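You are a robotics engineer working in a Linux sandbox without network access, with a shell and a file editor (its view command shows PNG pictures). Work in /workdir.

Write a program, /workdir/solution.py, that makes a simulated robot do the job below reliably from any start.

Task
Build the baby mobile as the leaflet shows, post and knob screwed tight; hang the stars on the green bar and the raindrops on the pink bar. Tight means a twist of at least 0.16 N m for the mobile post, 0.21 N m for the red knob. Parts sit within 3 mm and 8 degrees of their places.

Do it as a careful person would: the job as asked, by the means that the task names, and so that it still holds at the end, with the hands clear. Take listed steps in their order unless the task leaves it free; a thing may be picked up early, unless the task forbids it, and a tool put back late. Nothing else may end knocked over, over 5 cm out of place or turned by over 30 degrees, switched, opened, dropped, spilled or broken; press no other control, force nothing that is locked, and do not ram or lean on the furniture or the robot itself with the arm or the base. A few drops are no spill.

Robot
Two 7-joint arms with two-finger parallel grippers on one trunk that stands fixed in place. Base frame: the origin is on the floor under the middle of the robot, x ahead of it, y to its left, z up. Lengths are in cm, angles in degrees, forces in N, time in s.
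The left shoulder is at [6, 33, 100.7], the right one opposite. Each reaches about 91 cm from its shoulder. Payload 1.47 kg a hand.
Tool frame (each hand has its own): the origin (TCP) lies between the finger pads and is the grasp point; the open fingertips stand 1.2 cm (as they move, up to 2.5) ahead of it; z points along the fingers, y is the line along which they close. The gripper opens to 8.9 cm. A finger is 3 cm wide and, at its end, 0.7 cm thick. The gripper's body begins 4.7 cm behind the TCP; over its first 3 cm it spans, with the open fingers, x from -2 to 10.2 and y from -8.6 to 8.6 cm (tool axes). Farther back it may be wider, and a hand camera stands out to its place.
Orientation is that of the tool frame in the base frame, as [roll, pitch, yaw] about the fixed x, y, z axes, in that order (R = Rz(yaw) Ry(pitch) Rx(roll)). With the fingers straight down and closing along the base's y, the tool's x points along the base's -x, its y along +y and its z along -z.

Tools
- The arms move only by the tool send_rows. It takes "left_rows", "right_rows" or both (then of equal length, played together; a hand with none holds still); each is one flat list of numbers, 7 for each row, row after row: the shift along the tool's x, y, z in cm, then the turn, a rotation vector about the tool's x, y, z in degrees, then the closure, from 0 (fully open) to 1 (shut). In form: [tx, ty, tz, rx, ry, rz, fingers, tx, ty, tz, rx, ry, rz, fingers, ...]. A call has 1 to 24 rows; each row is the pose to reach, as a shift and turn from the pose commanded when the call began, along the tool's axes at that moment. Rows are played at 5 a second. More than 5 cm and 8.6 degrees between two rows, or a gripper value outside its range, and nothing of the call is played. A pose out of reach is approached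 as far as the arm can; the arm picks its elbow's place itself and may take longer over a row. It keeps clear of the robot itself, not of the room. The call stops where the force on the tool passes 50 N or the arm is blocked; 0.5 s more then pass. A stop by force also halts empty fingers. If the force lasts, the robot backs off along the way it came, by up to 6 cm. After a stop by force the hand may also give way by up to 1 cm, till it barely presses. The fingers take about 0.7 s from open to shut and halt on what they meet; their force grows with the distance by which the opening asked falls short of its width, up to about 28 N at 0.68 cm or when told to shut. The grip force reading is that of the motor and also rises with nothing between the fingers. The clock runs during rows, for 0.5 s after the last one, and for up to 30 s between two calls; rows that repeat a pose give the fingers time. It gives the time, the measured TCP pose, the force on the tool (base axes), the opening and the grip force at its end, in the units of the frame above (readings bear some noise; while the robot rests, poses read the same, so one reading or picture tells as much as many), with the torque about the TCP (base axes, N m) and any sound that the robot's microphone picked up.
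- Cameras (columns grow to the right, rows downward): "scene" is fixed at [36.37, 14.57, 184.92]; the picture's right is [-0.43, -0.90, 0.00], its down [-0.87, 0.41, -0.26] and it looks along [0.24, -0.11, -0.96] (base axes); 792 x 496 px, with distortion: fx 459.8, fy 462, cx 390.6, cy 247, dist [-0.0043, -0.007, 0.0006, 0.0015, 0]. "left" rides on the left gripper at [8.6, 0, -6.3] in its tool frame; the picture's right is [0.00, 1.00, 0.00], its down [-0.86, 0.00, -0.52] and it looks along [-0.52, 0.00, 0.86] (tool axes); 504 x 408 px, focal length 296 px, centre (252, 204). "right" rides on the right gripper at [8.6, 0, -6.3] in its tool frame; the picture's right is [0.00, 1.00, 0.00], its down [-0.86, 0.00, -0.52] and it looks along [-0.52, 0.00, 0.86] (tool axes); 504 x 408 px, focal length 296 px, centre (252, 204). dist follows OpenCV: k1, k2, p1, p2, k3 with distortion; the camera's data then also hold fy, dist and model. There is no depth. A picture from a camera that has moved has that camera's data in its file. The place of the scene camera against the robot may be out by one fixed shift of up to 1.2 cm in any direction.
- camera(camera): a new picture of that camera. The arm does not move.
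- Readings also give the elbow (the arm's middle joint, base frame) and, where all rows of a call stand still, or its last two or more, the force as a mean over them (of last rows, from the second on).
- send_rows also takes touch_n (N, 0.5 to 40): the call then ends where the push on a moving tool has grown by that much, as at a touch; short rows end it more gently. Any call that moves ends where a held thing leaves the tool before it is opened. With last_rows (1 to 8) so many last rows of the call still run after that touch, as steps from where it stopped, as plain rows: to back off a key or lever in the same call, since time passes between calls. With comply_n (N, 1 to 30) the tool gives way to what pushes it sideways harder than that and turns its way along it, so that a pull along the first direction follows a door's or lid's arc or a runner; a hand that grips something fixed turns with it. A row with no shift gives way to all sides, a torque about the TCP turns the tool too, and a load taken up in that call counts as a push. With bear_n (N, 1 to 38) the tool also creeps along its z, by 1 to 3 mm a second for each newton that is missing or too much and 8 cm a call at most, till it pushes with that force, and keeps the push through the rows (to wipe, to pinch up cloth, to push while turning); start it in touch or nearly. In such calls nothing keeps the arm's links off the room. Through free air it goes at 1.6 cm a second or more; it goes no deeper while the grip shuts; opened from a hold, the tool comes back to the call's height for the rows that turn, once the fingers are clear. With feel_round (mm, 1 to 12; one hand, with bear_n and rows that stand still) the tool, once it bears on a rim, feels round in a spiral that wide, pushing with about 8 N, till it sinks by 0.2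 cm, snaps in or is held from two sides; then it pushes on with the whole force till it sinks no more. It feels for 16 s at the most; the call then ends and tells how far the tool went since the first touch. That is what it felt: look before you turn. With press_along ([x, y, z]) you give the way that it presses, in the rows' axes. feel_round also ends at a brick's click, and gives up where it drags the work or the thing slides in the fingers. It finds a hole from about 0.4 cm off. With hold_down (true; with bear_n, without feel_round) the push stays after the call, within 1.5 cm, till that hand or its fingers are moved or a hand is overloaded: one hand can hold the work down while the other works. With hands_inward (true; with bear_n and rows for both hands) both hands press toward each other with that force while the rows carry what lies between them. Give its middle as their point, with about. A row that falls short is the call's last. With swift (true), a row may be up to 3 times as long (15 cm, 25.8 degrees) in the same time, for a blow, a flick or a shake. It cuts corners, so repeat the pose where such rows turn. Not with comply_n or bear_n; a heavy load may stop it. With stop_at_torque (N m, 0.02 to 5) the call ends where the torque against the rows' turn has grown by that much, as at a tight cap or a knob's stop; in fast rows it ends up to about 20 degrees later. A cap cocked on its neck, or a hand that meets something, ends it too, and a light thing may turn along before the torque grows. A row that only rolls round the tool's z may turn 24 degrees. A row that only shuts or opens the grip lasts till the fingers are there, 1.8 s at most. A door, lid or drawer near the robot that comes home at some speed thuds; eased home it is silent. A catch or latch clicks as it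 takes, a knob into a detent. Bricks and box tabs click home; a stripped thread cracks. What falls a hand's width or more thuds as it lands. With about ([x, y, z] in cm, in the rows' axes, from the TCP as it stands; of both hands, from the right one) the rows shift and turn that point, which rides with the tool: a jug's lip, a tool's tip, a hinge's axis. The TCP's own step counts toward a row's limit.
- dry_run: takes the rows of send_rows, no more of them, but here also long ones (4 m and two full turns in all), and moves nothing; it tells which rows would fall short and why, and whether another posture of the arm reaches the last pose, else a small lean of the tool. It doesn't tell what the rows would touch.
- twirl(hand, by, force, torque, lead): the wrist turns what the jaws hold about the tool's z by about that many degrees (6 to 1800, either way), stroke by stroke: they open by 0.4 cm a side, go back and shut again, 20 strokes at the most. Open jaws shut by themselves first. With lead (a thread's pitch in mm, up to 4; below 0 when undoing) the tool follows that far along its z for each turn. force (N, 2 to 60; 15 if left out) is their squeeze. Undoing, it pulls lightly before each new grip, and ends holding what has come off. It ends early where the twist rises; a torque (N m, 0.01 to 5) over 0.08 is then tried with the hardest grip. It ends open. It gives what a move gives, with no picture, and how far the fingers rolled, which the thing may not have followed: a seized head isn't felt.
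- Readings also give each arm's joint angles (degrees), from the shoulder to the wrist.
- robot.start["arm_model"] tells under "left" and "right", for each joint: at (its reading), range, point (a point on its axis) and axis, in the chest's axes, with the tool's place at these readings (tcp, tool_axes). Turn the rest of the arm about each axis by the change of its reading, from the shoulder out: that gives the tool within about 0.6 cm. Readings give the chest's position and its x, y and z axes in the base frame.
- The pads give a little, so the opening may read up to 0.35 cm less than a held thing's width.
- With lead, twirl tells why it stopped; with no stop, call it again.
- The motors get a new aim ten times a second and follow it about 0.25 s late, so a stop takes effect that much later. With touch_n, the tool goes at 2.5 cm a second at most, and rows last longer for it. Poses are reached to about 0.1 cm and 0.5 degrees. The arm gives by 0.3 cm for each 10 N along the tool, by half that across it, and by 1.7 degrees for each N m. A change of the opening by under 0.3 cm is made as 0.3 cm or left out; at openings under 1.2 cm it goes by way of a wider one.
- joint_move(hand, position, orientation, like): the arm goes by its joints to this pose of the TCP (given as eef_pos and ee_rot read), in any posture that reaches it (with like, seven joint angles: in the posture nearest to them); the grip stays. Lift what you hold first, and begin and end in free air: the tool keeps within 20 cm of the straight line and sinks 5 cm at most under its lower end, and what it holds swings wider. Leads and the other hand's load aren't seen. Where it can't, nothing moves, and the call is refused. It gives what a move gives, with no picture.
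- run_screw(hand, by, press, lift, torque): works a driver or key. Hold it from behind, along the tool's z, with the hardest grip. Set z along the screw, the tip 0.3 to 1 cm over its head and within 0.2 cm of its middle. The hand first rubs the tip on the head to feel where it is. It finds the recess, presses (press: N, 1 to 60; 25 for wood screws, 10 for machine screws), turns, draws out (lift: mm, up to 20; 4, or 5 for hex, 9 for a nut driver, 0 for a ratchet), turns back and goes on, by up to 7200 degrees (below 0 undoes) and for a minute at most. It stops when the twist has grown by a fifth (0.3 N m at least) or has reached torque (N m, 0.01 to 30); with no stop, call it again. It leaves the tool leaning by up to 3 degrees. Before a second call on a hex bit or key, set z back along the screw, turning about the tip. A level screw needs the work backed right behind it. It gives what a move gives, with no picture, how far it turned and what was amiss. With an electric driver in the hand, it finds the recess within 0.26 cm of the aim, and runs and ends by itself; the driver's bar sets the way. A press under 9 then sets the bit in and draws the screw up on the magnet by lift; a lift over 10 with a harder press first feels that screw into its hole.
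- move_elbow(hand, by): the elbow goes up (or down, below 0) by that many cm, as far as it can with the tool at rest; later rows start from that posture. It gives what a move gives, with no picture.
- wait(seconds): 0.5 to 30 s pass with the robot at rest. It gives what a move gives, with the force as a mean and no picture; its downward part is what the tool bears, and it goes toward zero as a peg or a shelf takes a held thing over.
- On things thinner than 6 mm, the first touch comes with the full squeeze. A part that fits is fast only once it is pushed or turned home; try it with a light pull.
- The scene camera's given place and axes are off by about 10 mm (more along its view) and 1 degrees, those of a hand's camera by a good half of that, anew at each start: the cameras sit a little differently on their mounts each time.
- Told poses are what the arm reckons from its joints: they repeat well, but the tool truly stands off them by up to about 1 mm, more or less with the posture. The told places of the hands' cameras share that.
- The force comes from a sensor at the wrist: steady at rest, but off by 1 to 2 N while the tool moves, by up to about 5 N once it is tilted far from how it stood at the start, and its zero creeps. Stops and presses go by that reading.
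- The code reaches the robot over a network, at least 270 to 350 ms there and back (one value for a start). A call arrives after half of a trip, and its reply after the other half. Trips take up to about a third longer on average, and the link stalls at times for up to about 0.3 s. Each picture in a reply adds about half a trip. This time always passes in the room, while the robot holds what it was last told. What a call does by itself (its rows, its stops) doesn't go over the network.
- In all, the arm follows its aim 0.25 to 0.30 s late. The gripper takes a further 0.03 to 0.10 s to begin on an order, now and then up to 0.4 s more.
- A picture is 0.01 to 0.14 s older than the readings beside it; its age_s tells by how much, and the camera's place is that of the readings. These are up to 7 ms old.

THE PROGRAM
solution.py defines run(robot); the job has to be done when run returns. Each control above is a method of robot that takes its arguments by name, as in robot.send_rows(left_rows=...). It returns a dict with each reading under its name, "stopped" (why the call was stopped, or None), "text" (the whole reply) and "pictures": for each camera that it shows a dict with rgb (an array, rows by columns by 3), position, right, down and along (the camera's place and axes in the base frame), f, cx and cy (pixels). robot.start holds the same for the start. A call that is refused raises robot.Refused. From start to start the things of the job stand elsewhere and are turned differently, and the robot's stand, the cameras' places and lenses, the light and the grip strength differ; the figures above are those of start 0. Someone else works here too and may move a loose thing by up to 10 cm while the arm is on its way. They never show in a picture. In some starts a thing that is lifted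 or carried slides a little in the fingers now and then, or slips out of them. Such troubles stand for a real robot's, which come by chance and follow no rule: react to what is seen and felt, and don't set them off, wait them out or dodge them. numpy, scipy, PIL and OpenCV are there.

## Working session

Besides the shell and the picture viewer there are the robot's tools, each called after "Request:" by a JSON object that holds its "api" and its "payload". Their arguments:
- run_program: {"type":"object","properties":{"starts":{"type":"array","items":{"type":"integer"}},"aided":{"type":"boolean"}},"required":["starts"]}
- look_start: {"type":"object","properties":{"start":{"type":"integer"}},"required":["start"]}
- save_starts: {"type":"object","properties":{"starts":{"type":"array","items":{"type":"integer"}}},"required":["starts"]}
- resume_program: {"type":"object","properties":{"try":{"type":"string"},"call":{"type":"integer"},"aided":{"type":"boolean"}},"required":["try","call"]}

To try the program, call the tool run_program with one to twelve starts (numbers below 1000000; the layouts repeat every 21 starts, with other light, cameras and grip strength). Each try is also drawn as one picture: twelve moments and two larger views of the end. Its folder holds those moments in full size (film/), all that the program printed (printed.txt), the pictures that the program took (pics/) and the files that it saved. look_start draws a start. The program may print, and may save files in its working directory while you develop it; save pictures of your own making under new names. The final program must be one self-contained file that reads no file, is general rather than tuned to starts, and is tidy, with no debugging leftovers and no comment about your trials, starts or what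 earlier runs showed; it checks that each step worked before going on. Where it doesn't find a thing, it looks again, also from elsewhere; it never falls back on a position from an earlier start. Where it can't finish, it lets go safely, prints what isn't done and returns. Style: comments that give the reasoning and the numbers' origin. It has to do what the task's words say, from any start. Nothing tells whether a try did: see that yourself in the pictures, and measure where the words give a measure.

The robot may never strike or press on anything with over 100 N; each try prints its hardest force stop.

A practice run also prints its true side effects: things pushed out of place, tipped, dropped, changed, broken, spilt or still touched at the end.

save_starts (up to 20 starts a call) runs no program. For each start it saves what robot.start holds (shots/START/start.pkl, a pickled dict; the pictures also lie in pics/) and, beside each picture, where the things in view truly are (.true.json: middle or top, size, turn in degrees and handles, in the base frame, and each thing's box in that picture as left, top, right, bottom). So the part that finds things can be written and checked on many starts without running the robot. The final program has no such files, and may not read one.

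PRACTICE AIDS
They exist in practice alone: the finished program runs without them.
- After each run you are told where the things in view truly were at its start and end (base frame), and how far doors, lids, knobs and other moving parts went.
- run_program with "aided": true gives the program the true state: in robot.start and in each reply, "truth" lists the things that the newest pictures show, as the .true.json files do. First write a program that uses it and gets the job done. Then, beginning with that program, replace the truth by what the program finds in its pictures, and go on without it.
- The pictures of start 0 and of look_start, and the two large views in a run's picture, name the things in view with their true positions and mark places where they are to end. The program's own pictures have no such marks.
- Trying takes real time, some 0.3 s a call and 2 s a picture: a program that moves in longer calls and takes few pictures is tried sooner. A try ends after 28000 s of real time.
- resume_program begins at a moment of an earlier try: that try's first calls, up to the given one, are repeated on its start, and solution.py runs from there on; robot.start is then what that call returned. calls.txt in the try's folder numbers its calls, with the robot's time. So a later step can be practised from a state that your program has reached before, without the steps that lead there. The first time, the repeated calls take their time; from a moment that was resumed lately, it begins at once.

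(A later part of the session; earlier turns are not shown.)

```bash
cd /workdir; cat m/0_head.py m/1_parts.py
```

```text
"""Builds the baby mobile: foot, post, drum, green bar, pink bar, knob, stars, raindrops.

Every part has a solid model. Its outline is fitted to the edges in the pictures, on the table,
in the fingers and on the mobile. A small planner chooses arm, grip and path from those poses.
Each step looks, acts and checks; one that did not work is begun again from a fresh look.

Units are cm, degrees, N and N m. A pose is a 4 x 4 matrix; most functions also take stacks.
"""
import contextlib
import copy
import functools
import itertools
from collections import namedtuple

import cv2
import numpy as np
from scipy.spatial import ConvexHull, cKDTree
from scipy.spatial.transform import Rotation

TABLE = 74.0  # height of the table top
X, Y, Z = np.eye(3)


class Trouble(Exception):
    """An attempt did not work; its step may be begun again from a fresh look."""


# ---------------------------------------------------------------- geometry

def norm(v):
    return np.linalg.norm(v, axis=-1)


def unit(v):
    return v / np.maximum(norm(v), 1e-9)[..., None]


def ramp(value, zero, one):
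    return np.clip((value - zero) / (one - zero), 0, 1)


def wrap(angle, period=360):
    return (angle + period / 2) % period - period / 2


def shift(offset):
    offset = np.asarray(offset, float)
    pose = np.tile(np.eye(4), offset.shape[:-1] + (1, 1))
    pose[..., :3, 3] = offset
    return pose


def turn(rotation_vector):
    vector = np.asarray(rotation_vector, float)
    pose = shift(np.zeros_like(vector))
    pose[..., :3, :3] = Rotation.from_rotvec(vector, degrees=True).as_matrix()
    return pose


def turns(axis, angles):
    return turn(np.outer(angles, axis))


def swing(pose, point, rotation_vector):
    """The pose after a turn about a point, both in the outer frame."""
    return shift(point) @ turn(rotation_vector) @ shift(-point) @ pose


def frame(z, x, origin=(0, 0, 0)):
    z = unit(np.asarray(z, float))
    y = unit(np.cross(z, x))
    pose = shift(origin)
    pose[:3, :3] = np.column_stack([np.cross(y, z), y, z])
    return pose


def place(pose):
    return pose[..., :3, 3]


def rotation_vector(pose):
    return Rotation.from_matrix(pose[..., :3, :3]).as_rotvec(degrees=True)


def carry(pose, points):
    """Points of the pose's own frame, in the outer frame."""
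    return points @ np.swapaxes(pose[..., :3, :3], -1, -2) + place(pose)[..., None, :]


def heading(v):
    return np.degrees(np.arctan2(v[..., 1], v[..., 0]))


def toward(angle):
    return np.array([np.cos(np.radians(angle)), np.sin(np.radians(angle)), 0])


def angle_between(a, b):
    return np.degrees(np.arccos(np.clip(np.sum(unit(a) * unit(b), -1), -1, 1)))


def thin(points, cell):
    """Indices of one point for each grid cell."""
    return np.unique(np.floor(points / cell).astype(int), axis=0, return_index=True)[1]


def grid(reach, cell):
    """Points of a level square grid round the origin."""
    steps = np.arange(-reach, reach, cell)
    return np.stack(np.meshgrid(steps, steps, [0.0]), -1).reshape(-1, 3)


def level_distance(a, b):
    return norm((a - b)[..., :2])


inverse = np.linalg.inv


def alike(a, b, distance, angle):
    return norm(place(a) - place(b)) < distance and norm(rotation_vector(a @ inverse(b))) < angle


# ---------------------------------------------------------------- solid models

class Piece:
    """A convex solid of one colour, with sample points along its edges and on its faces."""

    def __init__(self, colour, corners):
        corners = np.asarray(corners, float)
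        hull = ConvexHull(corners)
        self.colour, self.corners = colour, corners
        self.centre = corners.mean(0)
        self.radius = norm(corners - self.centre).max()
        self.planes = hull.equations[thin(hull.equations + 5e-5, 1e-4)]
        edges, skin = [], []
        for i, (triangle, neighbours) in enumerate(zip(hull.simplices, hull.neighbors)):
            for k, j in enumerate(neighbours):
                if i < j and hull.equations[i, :3] @ hull.equations[j, :3] < 0.99999:
                    a, b = corners[np.delete(triangle, k)]
                    count = int(norm(b - a) / 0.25) + 1
                    rest = np.r_[unit(b - a), self.centre, hull.equations[i], hull.equations[j]]
                    points = a + np.outer((np.arange(count) + 0.5) / count, b - a)
                    edges.append(np.c_[points, np.tile(rest, (count, 1))])
            a, b, c = corners[triangle]
            u, v = np.meshgrid(*(np.linspace(0, 1, int(norm(side) / 0.5) + 2)
                                 for side in (b - a, c - a)))
            inside = u + v <= 1
            skin.append(a + np.outer(u[inside], b - a) + np.outer(v[inside], c - a))
        self.edges = np.vstack(edges)  # point, direction, piece's centre, the two faces' planes
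        self.skin = np.vstack(skin)


def box(colour, xs, ys, zs):
    return Piece(colour, list(itertools.product(xs, ys, zs)))


def lathe(colour, profile, axis=Z, sides=24):
    """A round piece from (radius, position along the axis) pairs."""
    spokes = carry(turns(axis, np.arange(sides) * 360 / sides), Y[None])[:, 0]
    return Piece(colour, np.vstack([r * spokes + h * axis for r, h in profile]))


def hole(radius, height):
    """The mouth of a hole, drawn as a thin disc on its face."""
    return lathe('hole', [(radius, height - 0.01), (radius, height + 0.01)])


# A place to grip: the pads close along the axis, and the fingertips reach past the point by an
# overlap between least and most. The planner prefers grips of low cost.
Grip = namedtuple('Grip', 'point axis width least most cost')
SAME, SPINS = np.eye(4)[None], turns(Z, range(0, 360, 15))


class Shape:
    """A kind of part.

    rests: turns that lay it on a stable side, those that suit the job better first.
    twins: turns that leave it as it was.
    """

    def __init__(self, colour, pieces, rests=SAME, twins=SAME, grips=()):
        self.colour, self.pieces, self.twins, self.grips = colour, pieces, twins, grips
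        self.corners = np.vstack([p.corners for p in pieces])
        self.centre = (self.corners.min(0) + self.corners.max(0)) / 2
        self.radius = norm(self.corners - self.centre).max()
        self.edges = np.vstack([p.edges for p in pieces])
        self.edge_colours = np.concatenate([[p.colour] * len(p.edges) for p in pieces])
        skin = np.vstack([p.skin for p in pieces])
        self.skin = skin[thin(skin, 0.5)]
        rests = np.array(rests) @ shift(-self.centre)
        self.rests = shift(np.outer(-carry(rests, self.corners)[..., 2].min(1), Z)) @ rests

    def distance(self, points):
        """How far the points are outside it: exact off its faces, a little short off its edges."""
        return np.min([(points @ p.planes[:, :3].T + p.planes[:, 3]).max(-1) for p in self.pieces], 0)

    def plus(self, other, pose, colour=None):
        """This shape with another one added to it."""
        added = [Piece(colour or p.colour, carry(pose, p.corners)) for p in other.pieces]
        return Shape(self.colour, self.pieces + added)

    def rolled(self, pose):
        """The pose, and those that look the same but have another side up, about 30 degrees apart."""
        poses = pose @ self.twins
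        return poses[thin(poses[:, 2, :3] + 0.25, 0.5)]

    def rest_of(self, pose):
        """The number of the rest that is nearest to this pose."""
        ups = (pose @ self.twins)[:, 2, :3]
        return int((ups @ self.rests[:, 2, :3].T).max(0).argmax())


def cross_bar(colour, notch):
    """A bar along x; its half-depth notch is on top (notch = 1) or underneath (-1)."""
    def block(xs, zs):  # with its long edges rounded
        return Piece(colour, [*itertools.product(xs, (-1.2, 1.2), np.multiply(zs, 0.88)),
                              *itertools.product(xs, (-1.12, 1.12), zs)])

    pieces = [block((-1.225, 1.225), (0, -0.8 * notch)), hole(0.55, 0), hole(0.55, -0.8 * notch)]
    bead = [(0.43, 12.53), (0.7, 12.88), (0.71, 13.36), (0.3, 13.8)]
    for end in (-1, 1):
        pieces += [block((1.225 * end, 10 * end), (-0.8, 0.8)), lathe('wood', bead, X * end, 12),
                   lathe('wood', [(0.43, 10), (0.43, 12.6)], X * end, 12)]
    # 3.4 cm off the middle the fingers clear the other bar and leave the hole in view.
    grips = [Grip(X * x, axis, width, -0.1, 0.9, x / 3 - 1) for x in (3.4, 5.8, 8.3)
             for axis, width in ((Y, 2.4), (Z, 1.6))]
    return Shape(colour, pieces, turns(X, (0, 90, 180)), turns(Z, (0, 180)), grips)


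def ornament(colour, polygons, middle, edge_rests, body_grips=()):
    """An ornament cut from 1.6 cm board: its ring round the z axis, its body toward -x."""
    ring = [[r * toward(b) for r in (1.15, 1.8) for b in (a, a + 15)] for a in range(0, 360, 15)]
    pieces = [Piece(colour, [corner + z * Z for corner in polygon for z in (-0.8, 0.8)])
              for polygon in ring + polygons]
    rests = [np.eye(4)] + [frame(-toward(a), Z).T for a in edge_rests]
    grips = [Grip(0 * X, toward(90 + a), 3.6, -0.1, 0.9, abs(a) / 40) for a in range(-45, 46, 15)]
    grips += [Grip(middle, Z, 1.6, 0, 1.2, 1), *body_grips]
    return Shape(colour, pieces, rests, turns(X, (0, 180)), grips)


def star():
    middle = -4.17 * X
    arm = ((0, 0), (1.6, -36), (2.78, -3.5), (2.78, 3.5), (1.6, 36))
    arms = [[middle + r * toward(a + b) for r, b in arm] for a in range(0, 360, 72)]
    # Its points are farther apart than a pad is wide, so the body's edge gives no firm grip.
    return ornament('yellow', arms, middle, (180, 108))


def raindrop():
    middle = -5.45 * X
    outline = [middle + 2.3 * toward(a) for a in range(60, 301, 10)]
    outline += [-1.65 * X + y * Y for y in (-0.5, 0.5)]
    grips = [Grip(middle, toward(90 + a), 4.6, -0.1, 0.9, 0.8) for a in (-15, 0, 15)]
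    return ornament('blue', [outline], middle, (82,), grips)


# Outer sizes are those of the parts; the inner ones were measured in close pictures of them.
FOOT = Shape('wood', [lathe('wood', [(7.5, 0), (7.52, 2.0), (7.2, 2.4)], sides=64),
                      lathe('steel', [(0.4, 2.4), (0.4, 3.7)], sides=12)],
             twins=SPINS, grips=[Grip(3.2 * Z, Y, 0.8, -0.25, 0.55, 0)])
# Lying, the post rests on its base and the end of its shaft. From above, the fingers only reach
# the shaft's last centimetre before the stud meets the palm.
POST = Shape('wood', [lathe('wood', [(2.2, 0), (2.2, 1.7), (1.25, 3.0)], sides=32),
                      lathe('wood', [(1.25, 3.0), (1.25, 17.0)]),
                      lathe('wood', [(0.5, 17.0), (0.5, 21.5)], sides=16),
                      lathe('steel', [(0.37, 21.5), (0.37, 22.8)], sides=12)],
             turns(Y, (0, 93.5)), SPINS,
             [Grip(Z * h, Y, 2.5, 0.35, 1.2, abs(h - 9) / 8) for h in (4.6, 7, 9.5, 12, 14.5)]
             + [Grip(Z * 16.45, Y, 2.5, 0.5, 0.55, 1.5), Grip(Z, Y, 4.4, 0.2, 1.2, 2)])
DRUM = Shape('white', [lathe('shade', [(2.8, -1.45), (2.8, 1.45)], sides=40),
                       *(lathe('white', [(2.8, z), (2.8, 0.98 * z)], sides=40) for z in (-1.5, 1.5)),
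                       hole(0.55, 1.5), hole(0.55, -1.5)],
             turns(Y, (0, 90)), np.vstack([SPINS, turn(180 * Y) @ SPINS]),
             [Grip(0 * Z, Y, 5.6, -0.3, 0.9, 0)])
# The knob also lies still on either of its two bevels.
KNOB = Shape('red', [lathe('red', [(1.06, -1.4), (1.6, -0.82), (1.6, 0.68), (0.89, 1.4)])],
             turns(Y, (0, 90, 180, 47, 134)), SPINS,
             [Grip(0 * Z, Y, 3.2, 0, 0.6, 0), Grip(0 * Z, Z, 2.8, 0.4, 1.0, 1)])
GREEN, PINK, STAR, RAINDROP = cross_bar('green', 1), cross_bar('pink', -1), star(), raindrop()
# The leaflet is a 42 cm sheet that leans back over its base; its lower edge is the x axis.
LEAN = np.tan(np.radians(30))
LEAFLET = Shape('paper', [Piece('paper', [(x, y + (z - 0.3) * LEAN, z) for x in (-21, 21)
                                          for y in (0, 0.1) for z in (0.3, 26.5)]),
                          box('mask', (-21, 21), (0.8, 19.3), (0, 0.1))])

# Where each part belongs in the foot's frame, from stacking their heights. The leaflet shows each
# ring midway between the bar's end and the bead; its middle hangs 0.72 cm under the peg's axis.
PLAY = 0.72
HUNG = turns(Z, (0, 180, 90, 270)) @ frame(X, Z, (11.26, 0, 23.2 - PLAY))
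PLACES = {POST: [shift(2.4 * Z)], DRUM: [shift(20.9 * Z)], GREEN: [shift(23.2 * Z)],
          PINK: [shift(23.2 * Z) @ turn(90 * Z)], KNOB: [shift(25.4 * Z)],
          STAR: HUNG[:2], RAINDROP: HUNG[2:]}
# The room that the mobile takes up, whichever way its bars point.
ENVELOPE = Shape('mask', [lathe('mask', [(radius, low), (radius, high)])
                          for radius, low, high in ((7.5, 0, 2.4), (2.2, 0, 26.8), (13.8, 22.4, 24))])


class Body:
    """A thing and where it is: in the base frame or, while it is held, in its tool's frame."""

    def __init__(self, name, shape, pose=None, holder=None):
        self.name, self.shape, self.pose, self.holder = name, shape, pose, holder
        self.sure = False  # whether a hand's camera has seen it there

    def at(self, pose):
        return Body(self.name, self.shape, pose, self.holder)

    def seen_from(self, view):
        """Its pose in the base frame at the time of that picture."""
        return view.tool @ self.pose if self.holder else self.pose

    @property
    def middle(self):
        return carry(self.pose, self.shape.centre[None])[0]

    @property
    def height(self):
        """Of its lowest point over the table."""
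        return carry(self.pose, self.shape.corners)[:, 2].min() - TABLE

    def laid_flat(self):
        """As it would lie on the table, on the stable side that is nearest to its pose."""
        ups = (self.shape.rests[:, None] @ self.shape.twins)[..., 2, :3].reshape(-1, 3) @ self.pose[:3, :3].T
        up = ups[ups[:, 2].argmax()]
        level = self.at(swing(self.pose, self.middle, unit(np.cross(up, Z)) * angle_between(up, Z)))
        return self.at(shift(-level.height * Z) @ level.pose)


# ---------------------------------------------------------------- the hand's own shape

OPEN = 8.88  # widest opening
PAD = 1.5    # half a finger's width


def fingertip(gap):
    """How far the fingertips stand ahead of the TCP: the linkage draws them back as it opens."""
    return np.interp(gap, (0, 1.3, 2.7, 4.5, 6.2, OPEN), (2.44, 2.51, 2.53, 2.39, 2.1, 1.26))


# Each finger as its camera sees it, from the pad's face and the tip; fitted to many pictures.
# Pieces of the colour 'mask' only hide things.
FINGERS = [Shape('black', [box('black', (-1.61, 1.61), (side * 0.055, side * 0.67), (-3.0, -0.44)),
                           box('black', (-1.39, 1.39), (side * -0.025, side * 0.055), (-5.5, -0.35)),
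                           box('mask', (-1.3, 1.75), (side * 0.055, side * 1.0), (-6.5, -2.3)),
                           box('mask', (-1.0, 2.0), (side * 0.3, side * 4.5), (-8.0, -4.0))])
           for side in (-1, 1)]


def hand_balls(gap):
    """Balls (x, y, z, radius) in the tool frame that fill the hand at this opening."""
    tip, balls = fingertip(gap), []
    knuckle = np.array([np.interp(gap, (1.8, OPEN), ends) for ends in ((4.6, 7.2), (-4.7, -6.8))])
    for side in (-1, 1):
        balls += [(x, side * (gap / 2 + y), tip, 0) for x in (-PAD, PAD) for y in (0, 0.7)]
        for xs, depths, r in (((-1.15, 0, 1.15), (0.35, 1.0), 0.35),
                              ((-0.85, 0.85), (1.7, 2.7, 3.7), 0.65)):
            balls += [(x, side * (gap / 2 + r), tip - d, r) for x in xs for d in depths]
        for y, z in np.linspace((gap / 2 + 1.6, tip - 5), knuckle, 3):
            balls.append((0, side * y, z, 1.5))
        balls += [(0, side * 2.8, -7.3, 2.6), (0, side * 1.6, -11.5, 3.8)]
    balls += [(0, 0, -7.3, 2.6), (-4.3, 0, -10.2, 2.5), (9.2, 0, -8.3, 2.1), (6.3, 0, -10.2, 1.5)]
    return np.array(balls + [(0, 0, z, 4.2) for z in (-16, -20, -24)])


class Holds(namedtuple('Holds', 'poses widths prices')):
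    """Ways to hold a part: the tool's poses in the part's frame, and the widths between the pads."""

    def where(self, choice):
        return Holds(*(field[choice] for field in self))

    def dearer(self, extra):
        """With these prices added: the cheapest first, and those of infinite price left out."""
        prices = self.prices + extra
        order = np.argsort(prices)[:np.isfinite(prices).sum()]
        return Holds(self.poses, self.widths, prices).where(order)

    @property
    def count(self):
        return len(self.prices)


@functools.cache
def holds_of(shape):
    """Each grip from every side, at several depths, in the pads' middle or toward their edges."""
    around = (turns(Y, range(0, 360, 15))[:, None] @ turns(Z, (0, 180))).reshape(-1, 4, 4)
    found = []
    for grip in shape.grips:
        facing = X if grip.axis @ Z else Z
        base = frame(facing, np.cross(grip.axis, facing), grip.point)
        balls = hand_balls(grip.width + 0.6)
        for overlap in np.arange(grip.most, grip.least - 0.01, -0.2):
            for aside in (0, -0.8, 0.8):
                poses = base @ around @ shift((aside, 0, overlap - fingertip(grip.width)))
                poses = poses[(shape.distance(carry(poses, balls[:, :3])) - balls[:, 3]).min(1) > 0.19]
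                # A part's origin is its hole, which the camera should see.
                hidden = ramp(-place(inverse(poses))[:, 0], 1, 3)
                prices = grip.cost + 2 * (grip.most - overlap) + 0.8 * abs(aside) + hidden
                found += [(twin @ poses, np.full(len(poses), grip.width), prices) for twin in shape.twins]
    holds = Holds(*map(np.concatenate, zip(*found)))
    return holds.where(thin(holds.poses.reshape(-1, 16) + 0.0123, 0.05))
```

```bash
cd /workdir; cat m/3_arm.py
```

```text
# ---------------------------------------------------------------- arm kinematics

APART = 19  # the robot lets a wrist come about 18 cm near the other arm's column


class Chain:
    """One arm's joints, in degrees, from the model that the robot gives at the start."""

    def __init__(self, start, side):
        model = start['arm_model'][side]
        chest, tool = shift(start['chest position']), shift(model['tcp'])
        chest[:3, :3] = np.transpose(start['chest axes'])
        tool[:3, :3] = np.transpose(model['tool_axes'])
        self.tool = chest @ frame(tool[:3, 2], tool[:3, 0], place(tool))
        self.at, self.range = np.array(model['at']), np.array(model['range'])
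        self.points = carry(chest, np.array(model['point']))
        self.axes = unit(np.array(model['axis']) @ chest[:3, :3].T)
        # With all joints at zero the arm stands straight up in the x-z plane.
        upright, points, axes = (part[0] for part in self.forward(np.zeros((1, 7))))
        self.shoulder = points[0]
        self.neighbour = carry(chest, np.array(model['point']) * (1, -1, 1))[0]  # the other shoulder
        self.signs = np.sign(axes @ (Y + Z))
        links = np.diff(points[[0, 3, 4]], axis=0)
        self.lengths, self.slants = norm(links), np.arctan2(links[:, 0], links[:, 2])
        self.wrist_side, _, self.wrist_back = np.abs(place(upright) - points[4])

    def forward(self, joints):
        """Tool poses, joint points and joint axes for a stack of joint angles."""
        steps = turn(((joints - self.at)[..., None] * self.axes).reshape(-1, 3)).reshape(-1, 7, 4, 4)
        steps[..., :3, 3] = self.points - np.einsum('njab,jb->nja', steps[..., :3, :3], self.points)
        for j in range(1, 7):
            steps[:, j] = steps[:, j - 1] @ steps[:, j]
        points = np.einsum('njab,jb->nja', steps[..., :3, :3], self.points) + place(steps)
        return steps[:, 6] @ self.tool, points, np.einsum('njab,jb->nja', steps[..., :3, :3], self.axes)

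    def tools(self, joints):
        """Tool poses for joint angles in an array of any shape."""
        return self.forward(joints.reshape(-1, 7))[0].reshape(*joints.shape[:-1], 4, 4)

    def solve(self, poses):
        """Elbow-up joint angles for a stack of tool poses, and their strain (inf: out of reach)."""
        up, down = self.branch(poses, 1), self.branch(poses, -1)
        better = down[1] < up[1]
        return np.where(better[:, None], down[0], up[0]), np.where(better, down[1], up[1])

    def branch(self, poses, bend):
        """The wrist sits to the forearm's side of the tool's axis, so the two are found in turns."""
        along, (upper, fore) = poses[:, :3, 2], self.lengths
        back = place(poses) - self.wrist_back * along - self.shoulder
        forearm = unit(back) - 0.4 * Z
        for _ in range(6):
            side = -bend * unit(forearm - along * np.sum(forearm * along, 1, keepdims=True))
            wrist = back + self.wrist_side * side
            out, span = unit(wrist * (X + Y)), norm(wrist)
            elbow = np.arccos(np.clip((span ** 2 - upper ** 2 - fore ** 2) / (2 * upper * fore), -1, 1))
            lean = (np.arctan2(norm(wrist[:, :2]), wrist[:, 2])
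                    - np.arctan2(fore * np.sin(elbow), upper + fore * np.cos(elbow)))
            dip = (lean + elbow - self.slants[1])[:, None]
            before, forearm = forearm, out * np.sin(dip) + Z * np.cos(dip)
        hinge = np.cross(along, side)

        def roll(a, b, axis):
            return np.arctan2(np.sum(np.cross(a, b) * axis, 1), np.sum(a * b, 1))

        joints = np.degrees(np.column_stack([
            np.arctan2(out[:, 1], out[:, 0]), lean - self.slants[0], 0 * lean,
            elbow + self.slants[0] - self.slants[1], roll(np.cross(Z, out), hinge, forearm),
            roll(forearm, along, hinge), roll(-side, poses[:, :3, 0], along)])) * self.signs
        room = np.minimum(joints - self.range[:, 0], self.range[:, 1] - joints).min(1)
        elbow, wrist_turn, wrist_bend = np.degrees(elbow), np.abs(joints[:, 4]), np.abs(joints[:, 5])
        apart = level_distance(wrist + self.shoulder, self.neighbour) - APART
        reached = ((elbow > 12) & (room > 12) & (wrist_turn < 135) & (apart > 3)
                   & (norm(forearm - before) < 0.02))
        # A straight elbow or wrist leaves the arm no way to make small corrections.
        strain = (2 * ramp(elbow, 40, 10) ** 2 + ramp(room, 40, 10) + ramp(wrist_bend, 35, 10)
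                  + (wrist_turn / 110) ** 2 + (joints[:, 6] / 220) ** 2 + 0.5 * (bend < 0)
                  + ramp(apart, 12, 3))
        return joints, np.where(reached, strain, np.inf)

    def follow(self, poses, joints):
        """The joint angles by which the robot will track these rows, or None if it cannot.

        Like its controller, this takes the least joint motion from each row to the next.
        """
        path = []
        for pose in poses:
            before = joints
            for _ in range(8):
                now, points, axes = (part[0] for part in self.forward(joints[None]))
                error = np.r_[(place(pose) - place(now)) / 30,
                              np.radians(rotation_vector(pose @ inverse(now)))]
                if norm(error) < 2e-3:
                    break
                jacobian = np.vstack([np.cross(axes, place(now) - points).T / 30, axes.T])
                joints = joints + np.degrees(
                    jacobian.T @ np.linalg.solve(jacobian @ jacobian.T + 1e-3 * np.eye(6), error))
            room = np.minimum(joints - self.range[:, 0], self.range[:, 1] - joints).min()
            if norm(error) > 4e-3 or room < 2 or np.abs(joints - before).max() > 25:
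                return None
            path.append(joints)

    def links(self, joints):
        """Balls along the forearm and wrist, for a stack of joint angles."""
        points = self.forward(joints)[1]
        share = np.linspace(0, 1, 5)[:, None]
        return points[:, 3, None] * (1 - share) + points[:, 4, None] * share, np.full(5, 6.0)


def straight(start, goal, step=3.0, step_angle=7.0):
    """Rows along a straight line, with no more than these steps between them."""
    offset, vector = place(goal) - place(start), rotation_vector(goal @ inverse(start))
    count = int(max(norm(offset) / step, norm(vector) / step_angle)) + 1
    share = np.arange(1, count + 1)[:, None] / count
    poses = turn(share * vector) @ start
    poses[:, :3, 3] = place(start) + share * offset
    return poses


class Room:
    """What must not be touched: the table's plane and the skins of the given bodies."""

    FAR = 4.0  # larger gaps are all as good

    def __init__(self, bodies):
        points = [carry(b.pose, b.shape.skin) for b in bodies] + [np.zeros((1, 3))]
        self.tree = cKDTree(np.vstack(points))

    def gap(self, centres, radii, table=True):
        """For each set of balls, its least distance from anything."""
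        distance = self.tree.query(centres, distance_upper_bound=np.max(radii) + self.FAR)[0]
        if table:
            distance = np.minimum(distance, centres[..., 2] - TABLE)
        return np.minimum((distance - radii).min(-1), self.FAR)

    def hand_gap(self, poses, gap, table=True):
        balls = hand_balls(gap)
        return self.gap(carry(poses, balls[:, :3]), balls[:, 3], table)

    def body_gap(self, poses, shape, table=True):
        return self.gap(carry(poses, shape.skin[thin(shape.skin, 0.9)]), 0, table)


# ---------------------------------------------------------------- moving an arm

SPARE = 1.3  # how much wider than a part the fingers open


class Arm:
    """Moves one arm and keeps its latest readings."""

    def __init__(self, robot, side):
        self.robot, self.side = robot, side
        self.chain = Chain(robot.start, side)
        self.outward = np.sign(self.chain.shoulder[1])
        self.closure, self.held, self.parked = 0.0, None, False
        self.gripped = self.first_seen = None  # the held part's pose at first: as aimed, as fitted
        self.missed = []  # poses that it did not get to
        self.random = np.random.default_rng(0)
        self.read(robot.start)
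        self.camera = Camera(robot.start['pictures'][side], self.pose)

    def read(self, reply):
        def reading(name):
            return np.array(reply[f'{self.side}_{name}'], float)

        self.pose = shift(reading('eef_pos'))
        self.pose[:3, :3] = Rotation.from_euler('xyz', reading('ee_rot'), degrees=True).as_matrix()
        self.joints, self.gap = reading('joint angles'), float(reading('finger_gap'))
        self.force, self.torque = reading('contact_force'), reading('torque')

    def rest(self):
        self.read(self.robot.wait(seconds=0.5))

    def look(self):
        """A View from the hand, taken at rest so that picture and reading agree."""
        self.rest()
        picture = self.robot.camera(camera=self.side)['pictures'][self.side]
        fingers = [Body('finger', shape, shift((0, side * self.gap / 2, fingertip(self.gap))), self)
                   for shape, side in zip(FINGERS, (-1, 1))]
        return View(picture, self.camera, self.pose, fingers)

    def send(self, poses, **options):
        """Plays the poses as rows; tells why it stopped, if it did.

        Rows count from the measured pose, so each call also makes up for the last one's error.
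        """
        for first in range(0, len(poses), 24):
            if first and not alike(self.pose, poses[first], 5, 8.6):  # the most that a row may step
                return 'it fell short'
            steps = inverse(self.pose) @ np.array(poses[first:first + 24])
            rows = np.c_[place(steps), rotation_vector(steps), np.full(len(steps), self.closure)]
            reply = self.robot.send_rows(**{self.side + '_rows': rows.ravel().tolist()}, **options)
            self.read(reply)
            if self.held and self.gap < 0.3:
                lost = self.unload()
                lost.sure = False
                raise Trouble(f'the {lost.name} slipped out of the fingers')
            if reply['stopped']:
                return reply['stopped']
        return None

    def play(self, poses):
        self.parked = False
        stopped = self.send(poses)
        if stopped or norm(place(self.pose) - place(poses[-1])) > 1.0:
            self.missed.append(poses[-1])
            raise Trouble(f'the {self.side} arm did not arrive: {stopped or "out of reach"}')

    def line(self, goal, step=3.0, step_angle=7.0):
        self.play(straight(self.pose, goal, step, step_angle))

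    def settle(self, goal):
        """Goes to a near pose as exactly as the readings can tell."""
        for _ in range(3):
            self.line(goal, 1.5, 5)
            if alike(goal, self.pose, 0.035, 0.16):
                break

    def feel(self, goal, step=0.2, force=3.0):
        """Goes slowly toward the goal; True if it touched something on the way."""
        return bool(self.send(straight(self.pose, goal, step, 2), touch_n=force))

    def approach(self, goal):
        """Brings the empty fingers to a part, ready to stop should they meet something."""
        if not self.feel(goal, 0.4, 5):
            self.settle(goal)
        elif norm(place(goal) - place(self.pose)) > 0.4:
            self.missed.append(goal)
            raise Trouble(f'the {self.side} fingers met something')

    def fingers(self, gap):
        closure = float(np.clip(1 - gap / OPEN, 0, 1))
        if abs(closure - self.closure) > 0.01:
            self.closure = closure
            self.send([self.pose])

    def grip(self, width):
        """Shuts the fingers; True if they stop at that width. The pads give by up to 0.35 cm."""
        self.fingers(0)
        return -0.5 < self.gap - width < 0.3

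    def let_go(self, back):
        """Opens a little and draws the fingers back along their length."""
        if self.closure == 1:
            self.fingers(self.gap + SPARE)
        self.line(self.pose @ shift(-back * Z), 1.5)

    def unload(self):
        """Books the held body as lying where it is now."""
        body, self.held = self.held, None
        body.pose, body.holder = self.pose @ body.pose, None
        return body

    def upright(self, point, roll):
        """The tool pointing down at the point, rolled clockwise from the middle of the last joint."""
        pose = frame(-Z, point - self.chain.shoulder, point)
        return pose @ turn((roll + self.outward * self.chain.solve(pose[None])[0][0, 6]) * Z)

    def roll_to(self, goal, angle):
        """Rolls the empty hand by that angle about its own axis, and ends at the goal."""
        self.play(goal @ turns(Z, np.linspace(-angle, 0, int(abs(angle) / 20) + 2)))
        self.settle(goal)

    def leeway(self, room, poses):
        """The least distance of the hand and its load from anything, for each pose."""
        gaps = room.hand_gap(poses, self.gap)
        return np.minimum(gaps, room.body_gap(poses @ self.held.pose, self.held.shape)) if self.held else gaps

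    def clearance(self, room, poses, joints):
        """The same, with the forearm and the robot's own columns taken into account."""
        links, radii = self.chain.links(joints)
        # The arm's own column stands under its shoulder; the hand is about 12 cm in radius.
        return np.min([self.leeway(room, poses), room.gap(links, radii),
                       level_distance(links, self.chain.neighbour).min(1) - APART,
                       level_distance(place(poses), self.chain.shoulder) - 22], 0)

    def rows_along(self, corners):
        """Evenly spaced rows, and their joint angles, along a polyline of joint angles."""
        joints = np.vstack([np.linspace(a, b, int(np.abs(b - a).max() / 2) + 2)
                            for a, b in zip(corners, corners[1:])])
        poses = self.chain.tools(joints)
        steps = inverse(poses[:-1]) @ poses[1:]
        size = np.maximum(norm(place(steps)) / (3.0 if self.held else 4.0),
                          norm(rotation_vector(steps)) / 7.5)
        length = np.r_[0, np.cumsum(size)]
        marks = np.linspace(0, length[-1], int(length[-1]) + 2)
        joints = np.column_stack([np.interp(marks, length, column) for column in joints.T])
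        return self.chain.tools(joints), joints

    def doorways(self, pose, joints, count):
        """Joint angles at the pose or, ever more often, at a pose 10 cm back from it or over it."""
        ways = (Z, -pose[:3, 2], unit((self.chain.shoulder - place(pose)) * (X + Y)))
        paths = (self.chain.follow(straight(pose, shift(10 * way) @ pose), joints) for way in ways)
        ends = np.array([joints] + [path[-1] for path in paths if path is not None])
        far = self.random.random(count) < np.linspace(-0.2, 2, count)
        return ends[far * self.random.integers(len(ends), size=count), None]

    def detours(self, goal, end, hazard, count=900):
        """Polylines of joint angles to the goal, over random corners; the cheapest first.

        hazard(points) tells how much dearer it is to carry the load through those points.
        """
        first, last = self.doorways(self.pose, self.joints, count), self.doorways(goal, end, count)
        share = self.random.choice((0, 0.15, 0.35), (count, 2, 1)) * [[1], [-1]] + [[0], [1]]
        even, boldness = first + share * (last - first), 2.5 * np.linspace(0, 1, count)[:, None, None] ** 1.3
        detour = self.random.normal((0, -14, 0, 6, 0, 0, 0), (14, 14, 0, 18, 0, 10, 0), (count, 2, 7))
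        detour[..., 5] -= detour[..., 1] + detour[..., 3]  # the wrist keeps the tool's pitch
        middle = even + boldness * detour
        # A turning wrist makes the tool sag toward the robot, so every third way is drawn in space.
        start, stop, poses = (self.chain.tools(joints[::3]) for joints in (first, last, even))
        poses[..., :3, 3] = (place(start) + share[::3] * place(stop - start)
                             + boldness[::3] * self.random.normal((2, 0, 1), 3, place(poses).shape))
        middle[::3] = self.chain.solve(poses.reshape(-1, 4, 4))[0].reshape(-1, 2, 7)
        middle = np.clip(middle, *(self.chain.range + (8, -8)).T)
        corners = np.concatenate([0 * first + self.joints, first, middle, last, 0 * last + end], 1)
        halves = corners.repeat(2, 1)
        halves = (halves[:, 1:] + halves[:, :-1]) / 2
        poses = self.chain.tools(halves)
        price = norm(np.diff(place(poses), axis=1)) + 0.1 * norm(np.diff(halves, axis=1))
        if self.held:
            risk = hazard(carry(poses, self.held.middle[None])[..., 0, :])
            price *= 1 + (risk[:, 1:] + risk[:, :-1]) / 2
        return corners[np.argsort(price.sum(1))]

    def route(self, goal, room, hazard):
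        """Rows to the goal that keep clear of the room, or None."""
        (end,), (strain,) = self.chain.solve(goal[None])
        if strain == np.inf:
            return None
        at_ends = self.clearance(room, np.array([self.pose, goal]), np.array([self.joints, end]))
        for margin in (2.5, 1.8, 1.2, 1.2):  # the arm cuts corners by about 1 cm
            for way in self.detours(goal, end, hazard):
                poses, joints = self.rows_along(way)
                poses[-1] = goal
                gone = np.r_[0, np.cumsum(norm(np.diff(place(poses), axis=0)))]
                need = np.minimum(margin, np.minimum(at_ends[0] + gone / 8,
                                                     at_ends[1] + (gone[-1] - gone) / 8) - 0.25)
                if (self.clearance(room, poses, joints) < need).any():
                    continue
                between = np.vstack([straight(a, b, 1.0) for a, b in zip(poses, poses[1:])])
                if self.leeway(room, between).min() < min(0.8, at_ends.min() - 0.25):
                    continue  # a thin peg fits between two rows
                joints = self.chain.follow(poses, self.joints)
                if (joints is not None and room.gap(*self.chain.links(joints)).min() > 0.5
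                        and not self.mirrored(goal, joints[-1], 12)):
                    return poses[1:]
        return None

    def mirrored(self, pose, joints, margin=0):
        """Whether the upper arm has rolled past 90 degrees, as it may where it passes the vertical.

        In that posture the shoulder soon meets its stop. Only parking undoes it.
        """
        return abs(joints[2]) > 90 - margin and not alike(pose, self.parking, 1, 5)

    def raise_elbow(self):
        """Brings the elbow back up if it has swung out."""
        if abs(self.joints[2]) > 25:
            self.read(self.robot.move_elbow(hand=self.side, by=15))

    def strain(self, poses):
        """The price of each pose for this arm; poses like one that it has missed cost more."""
        strain = self.chain.solve(poses)[1]
        for missed in self.missed:
            parallel = norm((poses - missed)[:, :3, :3]).max(1) < 0.4
            strain += 3 * (parallel & (norm(place(poses) - place(missed)) < 12))
        return strain

    def park(self):
        """Also takes the elbow-up posture that all plans assume; rows slowly drift away from it."""
        joints = self.chain.solve(self.parking[None])[0][0]
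        if np.abs(joints - self.joints).max() > 8:
            angles = Rotation.from_matrix(self.parking[:3, :3]).as_euler('xyz', degrees=True)
            self.read(self.robot.joint_move(hand=self.side, position=place(self.parking).tolist(),
                                            orientation=angles.tolist(), like=joints.tolist()))
        self.parked = True

    @property
    def parking(self):
        """Beside the work, high over the table, the camera facing away from the robot."""
        return frame(-Z, X + 0.8 * self.outward * Y, self.chain.shoulder + (27, 23 * self.outward, 3))
```

```bash
cd /workdir; cat w/hs2.py; cat m/9_dev.py; ls runs | tail -15; ls runs/049_start177 | head -20
```

```text
exec(open('/workdir/w/dv.py').read())
import re
# true along-peg error at release, against what the views say
out=[]
for f in sorted(glob.glob('/workdir/runs/049_*/log.txt')):
    run=f.split('/')[-2]; L=open(f).read().split('\n')
    ns=sorted(int(g.split('_')[-1][:-4]) for g in glob.glob(f'/workdir/runs/{run}/view_*.pkl'))
    for i,l in enumerate(L):
        m=re.search(r'^\[(\d+) .*misfit (star|raindrop) \[([^\]]*)\]',l)
        if not(m and 'mobile' in L[i-1] and 'mobile' in L[i-2]): continue
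        n=int(m.group(1)); e=float(m.group(3).split()[2])
        T=json.load(open(f'/workdir/runs/{run}/truth_{n}.json'))
        ax=[t for t in T if any(k in t['name'] for k in('knob','drum','green','pink'))]
        if not ax: continue
        ax=np.mean([t['centre'] for t in ax],0)
        v,B=lv(run,n); tool=place(v.tool)
        o=min([t for t in T if m.group(2) in t['name']],key=lambda t:norm(np.array(t['centre'])-tool))
        r=level_distance(np.array(o['centre']),ax)
        h=ns[ns.index(n)-1]; v,B=lv(run,h); arm=v.fingers[0].holder; part=arm.held; mob=byname(B,'foot')
        others=[b for b in B if b is not mob and not b.holder]
        rm=fit([mob],[STANDING],[v],others+[part])[0]; top=carry(rm.body.pose,np.array([[0,0,23.2]]))[0]
        rp=fit([part],[GRIPPED],[v],others+[rm.body])[0]
        r_seen=level_distance(place(v.tool@rp.body.pose),top); r_hand=level_distance(place(v.tool@part.pose),top)
        outw=unit((place(v.tool@part.pose)-top)*(X+Y))
        out.append((m.group(2),r-11.26,e,r_seen-r_hand,(top-ax)@outw,place(part.pose)[0],rp.support))
        print(run,n,m.group(2)[:4],arm.side[0],'true %.2f misfit %.2f seen-hand %.2f moberr %.2f x %.1f sup %.2f'%out[-1][1:])
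pickle.dump(out,open('/workdir/w/hs2.pkl','wb'))
for k in('star','raindrop'):
    A=np.array([o[1:] for o in out if o[0]==k]); print(k,A.mean(0),A.std(0),'corr',np.corrcoef(A.T)[0],'true-misfit',(A[:,0]-A[:,1]).std(),'true-seen',(A[:,0]-A[:,2]).mean(),(A[:,0]-A[:,2]).std())


# ================================================================ DEVELOPMENT HOOKS
import pickle as _pk, os as _os, time as _time, traceback as _tb, json as _json, inspect as _insp
np.set_printoptions(precision=2, suppress=True, linewidth=200)
_S = dict(n=0, t=0.0, truth={}, job=None, depth=0)
_CFG = _json.load(open('/workdir/w/cfg.json'))
import builtins as _bi
def print(*a, **k):
    with open('log.txt', 'a') as f: _bi.print(*a, file=f)
def _log(*a): print(f"[{_S['n']} {_S['t']:.0f}s]", *a)
class _Robot:
    def __init__(s, r):
        s._r, s.start, s.Refused = r, r.start, r.Refused; s._note(r.start)
    def _note(s, rep):
        _S['t'] = rep.get('t', _S['t']) or _S['t']; _S['last'] = rep
        if rep.get('truth'): _S['truth'] = rep['truth']
    def __getattr__(s, name):
        f = getattr(s._r, name)
        def g(**k):
            _S['n'] += 1
            try: rep = f(**k)
            except s.Refused as e:
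                _log('REFUSED', name, str(e)[:200]); raise
            s._note(rep)
            snd = [l for l in rep.get('text', '').split('\n') if 'sound' in l.lower() or 'heard' in l.lower()]
            if snd: _log('   SOUND', snd)
            odd = [l for l in rep.get('text', '').split('\n') if l and not l.startswith(('t:', 'left_', 'right_', 'chest', 'left joints', 'right joints', 'stopped', 'truth', 'heard')) and name not in ('camera', 'move_elbow')]
            if odd: _log('   TEXT', name, str(odd)[:400])
            return rep
        return g
def _p(pose):
    r = Rotation.from_matrix(pose[:3, :3]).as_euler('xyz', degrees=True)
    return f"{place(pose)} {np.round(r, 1)}"
def _truth(body):
    key = {'foot': 'foot', 'green bar': 'green', 'pink bar': 'pink'}.get(body.name, body.name)
    T = [t for t in (_S['truth'] or []) if key in t['name']]
    if not T or body.pose is None: return ''
    pose = body.holder.pose @ body.pose if body.holder else body.pose
    c = carry(pose, (FOOT if key == 'foot' else body.shape).centre[None])[0]
    t = min(T, key=lambda t: norm(np.array(t['centre']) - c))
    return f"err {c - np.array(t['centre'])} tyaw {t['yaw']} ttilt {t.get('tilt')}"
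def _wrap(cls, name, before=None, after=None):
    f = getattr(cls, name)
    def g(self, *a, **k):
        if before: before(self, *a, **k)
        t0 = _time.process_time()
        r = f(self, *a, **k)
        if after: after(self, r, *a, **k)
        if _time.process_time() - t0 > 8 and name in ('plan', 'route', 'sought', 'choose_ornament', 'check_grip'): _log('   slow', name, round(_time.process_time() - t0))
        return r
    setattr(cls, name, g)
def _nm(a): return ' '.join(x.name if isinstance(x, Body) else x.side if isinstance(x, Arm) else f'{x:.2f}' if isinstance(x, (int, float)) else '' for x in a)
def _bel(self, r, body, result, sure=True):
    if result is None: _log('  believe', body.name, 'None')
    elif sure or not r or _CFG.get('verbose'): _log('  believe', body.name, r, f'sup {result.support:.2f} n {result.good:.0f}', _p(result.body.pose), 'held' if body.holder else '', _truth(result.body))
_wrap(Bench, 'believe', after=_bel)
for _n in 'find take clear_away move_aside set_down turn_over push slide_foot bring lower start_thread tighten move_mobile withdraw give_up'.split():
    _wrap(Job, _n, before=lambda self, *a, _n=_n, **k: _log(_n, _nm(a)))
_wrap(Job, 'sight_mobile', after=lambda self, r, v: _log('  mobile', _p(self.mobile.pose), _truth(self.mobile)))
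_wrap(Job, 'misfit', after=lambda self, r, part, seat, *a: _log('  misfit', part.name, None if r is None else _p(r), _truth(part.at(self.mobile.pose @ seat))))
_wrap(Job, 'choose_ornament', after=lambda self, r, *a: _log('  choose', r[0].name, r[0].middle, r[1]))
_wrap(Job, 'fetch', after=lambda self, r, body, e: _log('  fetched', r[0].side, 'goal tool', _p(self.over_seat(body, r[1].seat, 0)), 'in hand', _p(body.pose)))
for _n in ('plan', 'sought'): _wrap(Job, _n)
_wrap(Job, 'check_grip', after=lambda self, r, arm, v: _log('  in hand', _p(arm.held.pose), 'first', _p(arm.first_seen), _truth(arm.held)))
cv2.setNumThreads(1)
_wrap(Arm, 'route', after=lambda self, r, goal, *a: r is None and _log('  no route', _p(goal)))
_wrap(Arm, 'grip', after=lambda self, r, w: _log('  grip', self.side, r, f'{self.gap:.2f}/{w}', _S['last'].get(self.side + '_finger_force'), _p(self.pose), 'F', self.force))
def _snd(self, r, poses, **o):
    if r or 'bear_n' in o:
        h = ''
        if self.held and self.held.shape in PLACES: h = f"h={_S['job'].height_over(self.held, PLACES[self.held.shape][0]):.2f}"
        _log('  send', {k: v for k, v in o.items() if k != 'press_along'}, (r or '')[:50], _p(self.pose), 'F', self.force, 'T', self.torque, h)
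_wrap(Arm, 'send', after=_snd)
def _look(self, v):
    if _CFG.get('views'): _dump((v, [b.at(b.pose) for b in _S['job'].bodies if b.pose is not None]), f"view_{_S['n']}.pkl")
    if _S['truth']: _json.dump(_S['truth'], open(f"truth_{_S['n']}.json", 'w'))
_wrap(Arm, 'look', after=_look)
def _named():
    return {k: v for k, v in globals().items() if isinstance(v, (Shape, type)) and getattr(v, '__module__', None) in (Shape.__module__, None) or isinstance(v, Shape)}
class _P(_pk.Pickler):
    def persistent_id(s, o):
        if isinstance(o, _Robot): return 'ROBOT'
        if any(o is f for f in FINGERS): return 'F%d' % [o is f for f in FINGERS].index(True)
        return s.names.get(id(o))
def _dump(o, name):
    with open(name, 'wb') as f:
        p = _P(f); p.names = {id(v): k for k, v in _named().items()}; p.dump(o)
def _load(name, robot=None):
    class U(_pk.Unpickler):
        def persistent_load(s, k): return robot if k == 'ROBOT' else FINGERS[int(k[1])] if k in ('F0', 'F1') else globals()[k]
    return U(open(name, 'rb')).load()
_attempt = Job.attempt
def _att(self, step, *a):
    _S['job'] = self; _S['step'] = _S.get('step', -1) + 1
    if _S['step'] < _S.get('from', 0): return True
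    if _S['step'] > _CFG.get('until', 99): raise SystemExit
    def logged(*a):
        _dump((self, _S['step']), f"state_{_S['n']}.pkl"); _log('=== STEP', _S['step'], step.__name__, _nm(a))
        try: return step(*a)
        except (ValueError, IndexError): _log('TROUBLE BUG', _tb.format_exc()); raise
        except Trouble as e: _log('TROUBLE', e, '<', ' < '.join(f.name for f in _tb.extract_tb(e.__traceback__)[::-1] if f.name not in ('g', 'logged'))); raise
    return _attempt(self, logged, *a)
Job.attempt = _att
_run, _Job = run, Job
def run(robot):
    global Job
    robot = _Robot(robot)
    if _CFG.get('resume') and robot.start.get('t', 0) > 1:
        import glob as _g
        best = None
        for f in _CFG['resume']:
            job, step = _load(f, robot)
            d = sum(norm(place(a.pose) - robot.start[a.side + '_eef_pos']) for a in job.arms)
            if best is None or d < best[0]: best = d, job, step, f
        _, job, _S['from'], f = best
        _S['n'] = int(f.split('_')[-1][:-4]); print('resumed', f, best[0])
        for a, b in zip(job.arms, job.arms[::-1]): a.read(robot.start); a.chain.neighbour = b.chain.shoulder
        if _CFG.get('exp'):
            _S['job'] = job
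            try: exec(open(_CFG['exp']).read(), dict(globals(), job=job, robot=robot))
            except Exception: print(_tb.format_exc())
            return
        class Job(_Job):
            def __new__(cls, r):
                globals()['Job'] = _Job
                return job
    try: _run(robot)
    except SystemExit: pass
    except Exception: print(_tb.format_exc()); _bi.print(_tb.format_exc()[-600:])
    _log('END cpu', round(_time.process_time()))
046_start176
047_start162
048_start162
049_start177
049_start178
049_start179
049_start180
049_start181
049_start182
049_start183
049_start184
049_start185
049_start186
049_start187
049_start188
calls.txt
film
film.png
log.txt
pics
printed.txt
solution.py
state_0.pkl
state_149.pkl
state_173.pkl
state_342.pkl
state_376.pkl
state_409.pkl
state_444.pkl
state_51.pkl
state_619.pkl
state_698.pkl
state_76.pkl
state_791.pkl
state_860.pkl
```

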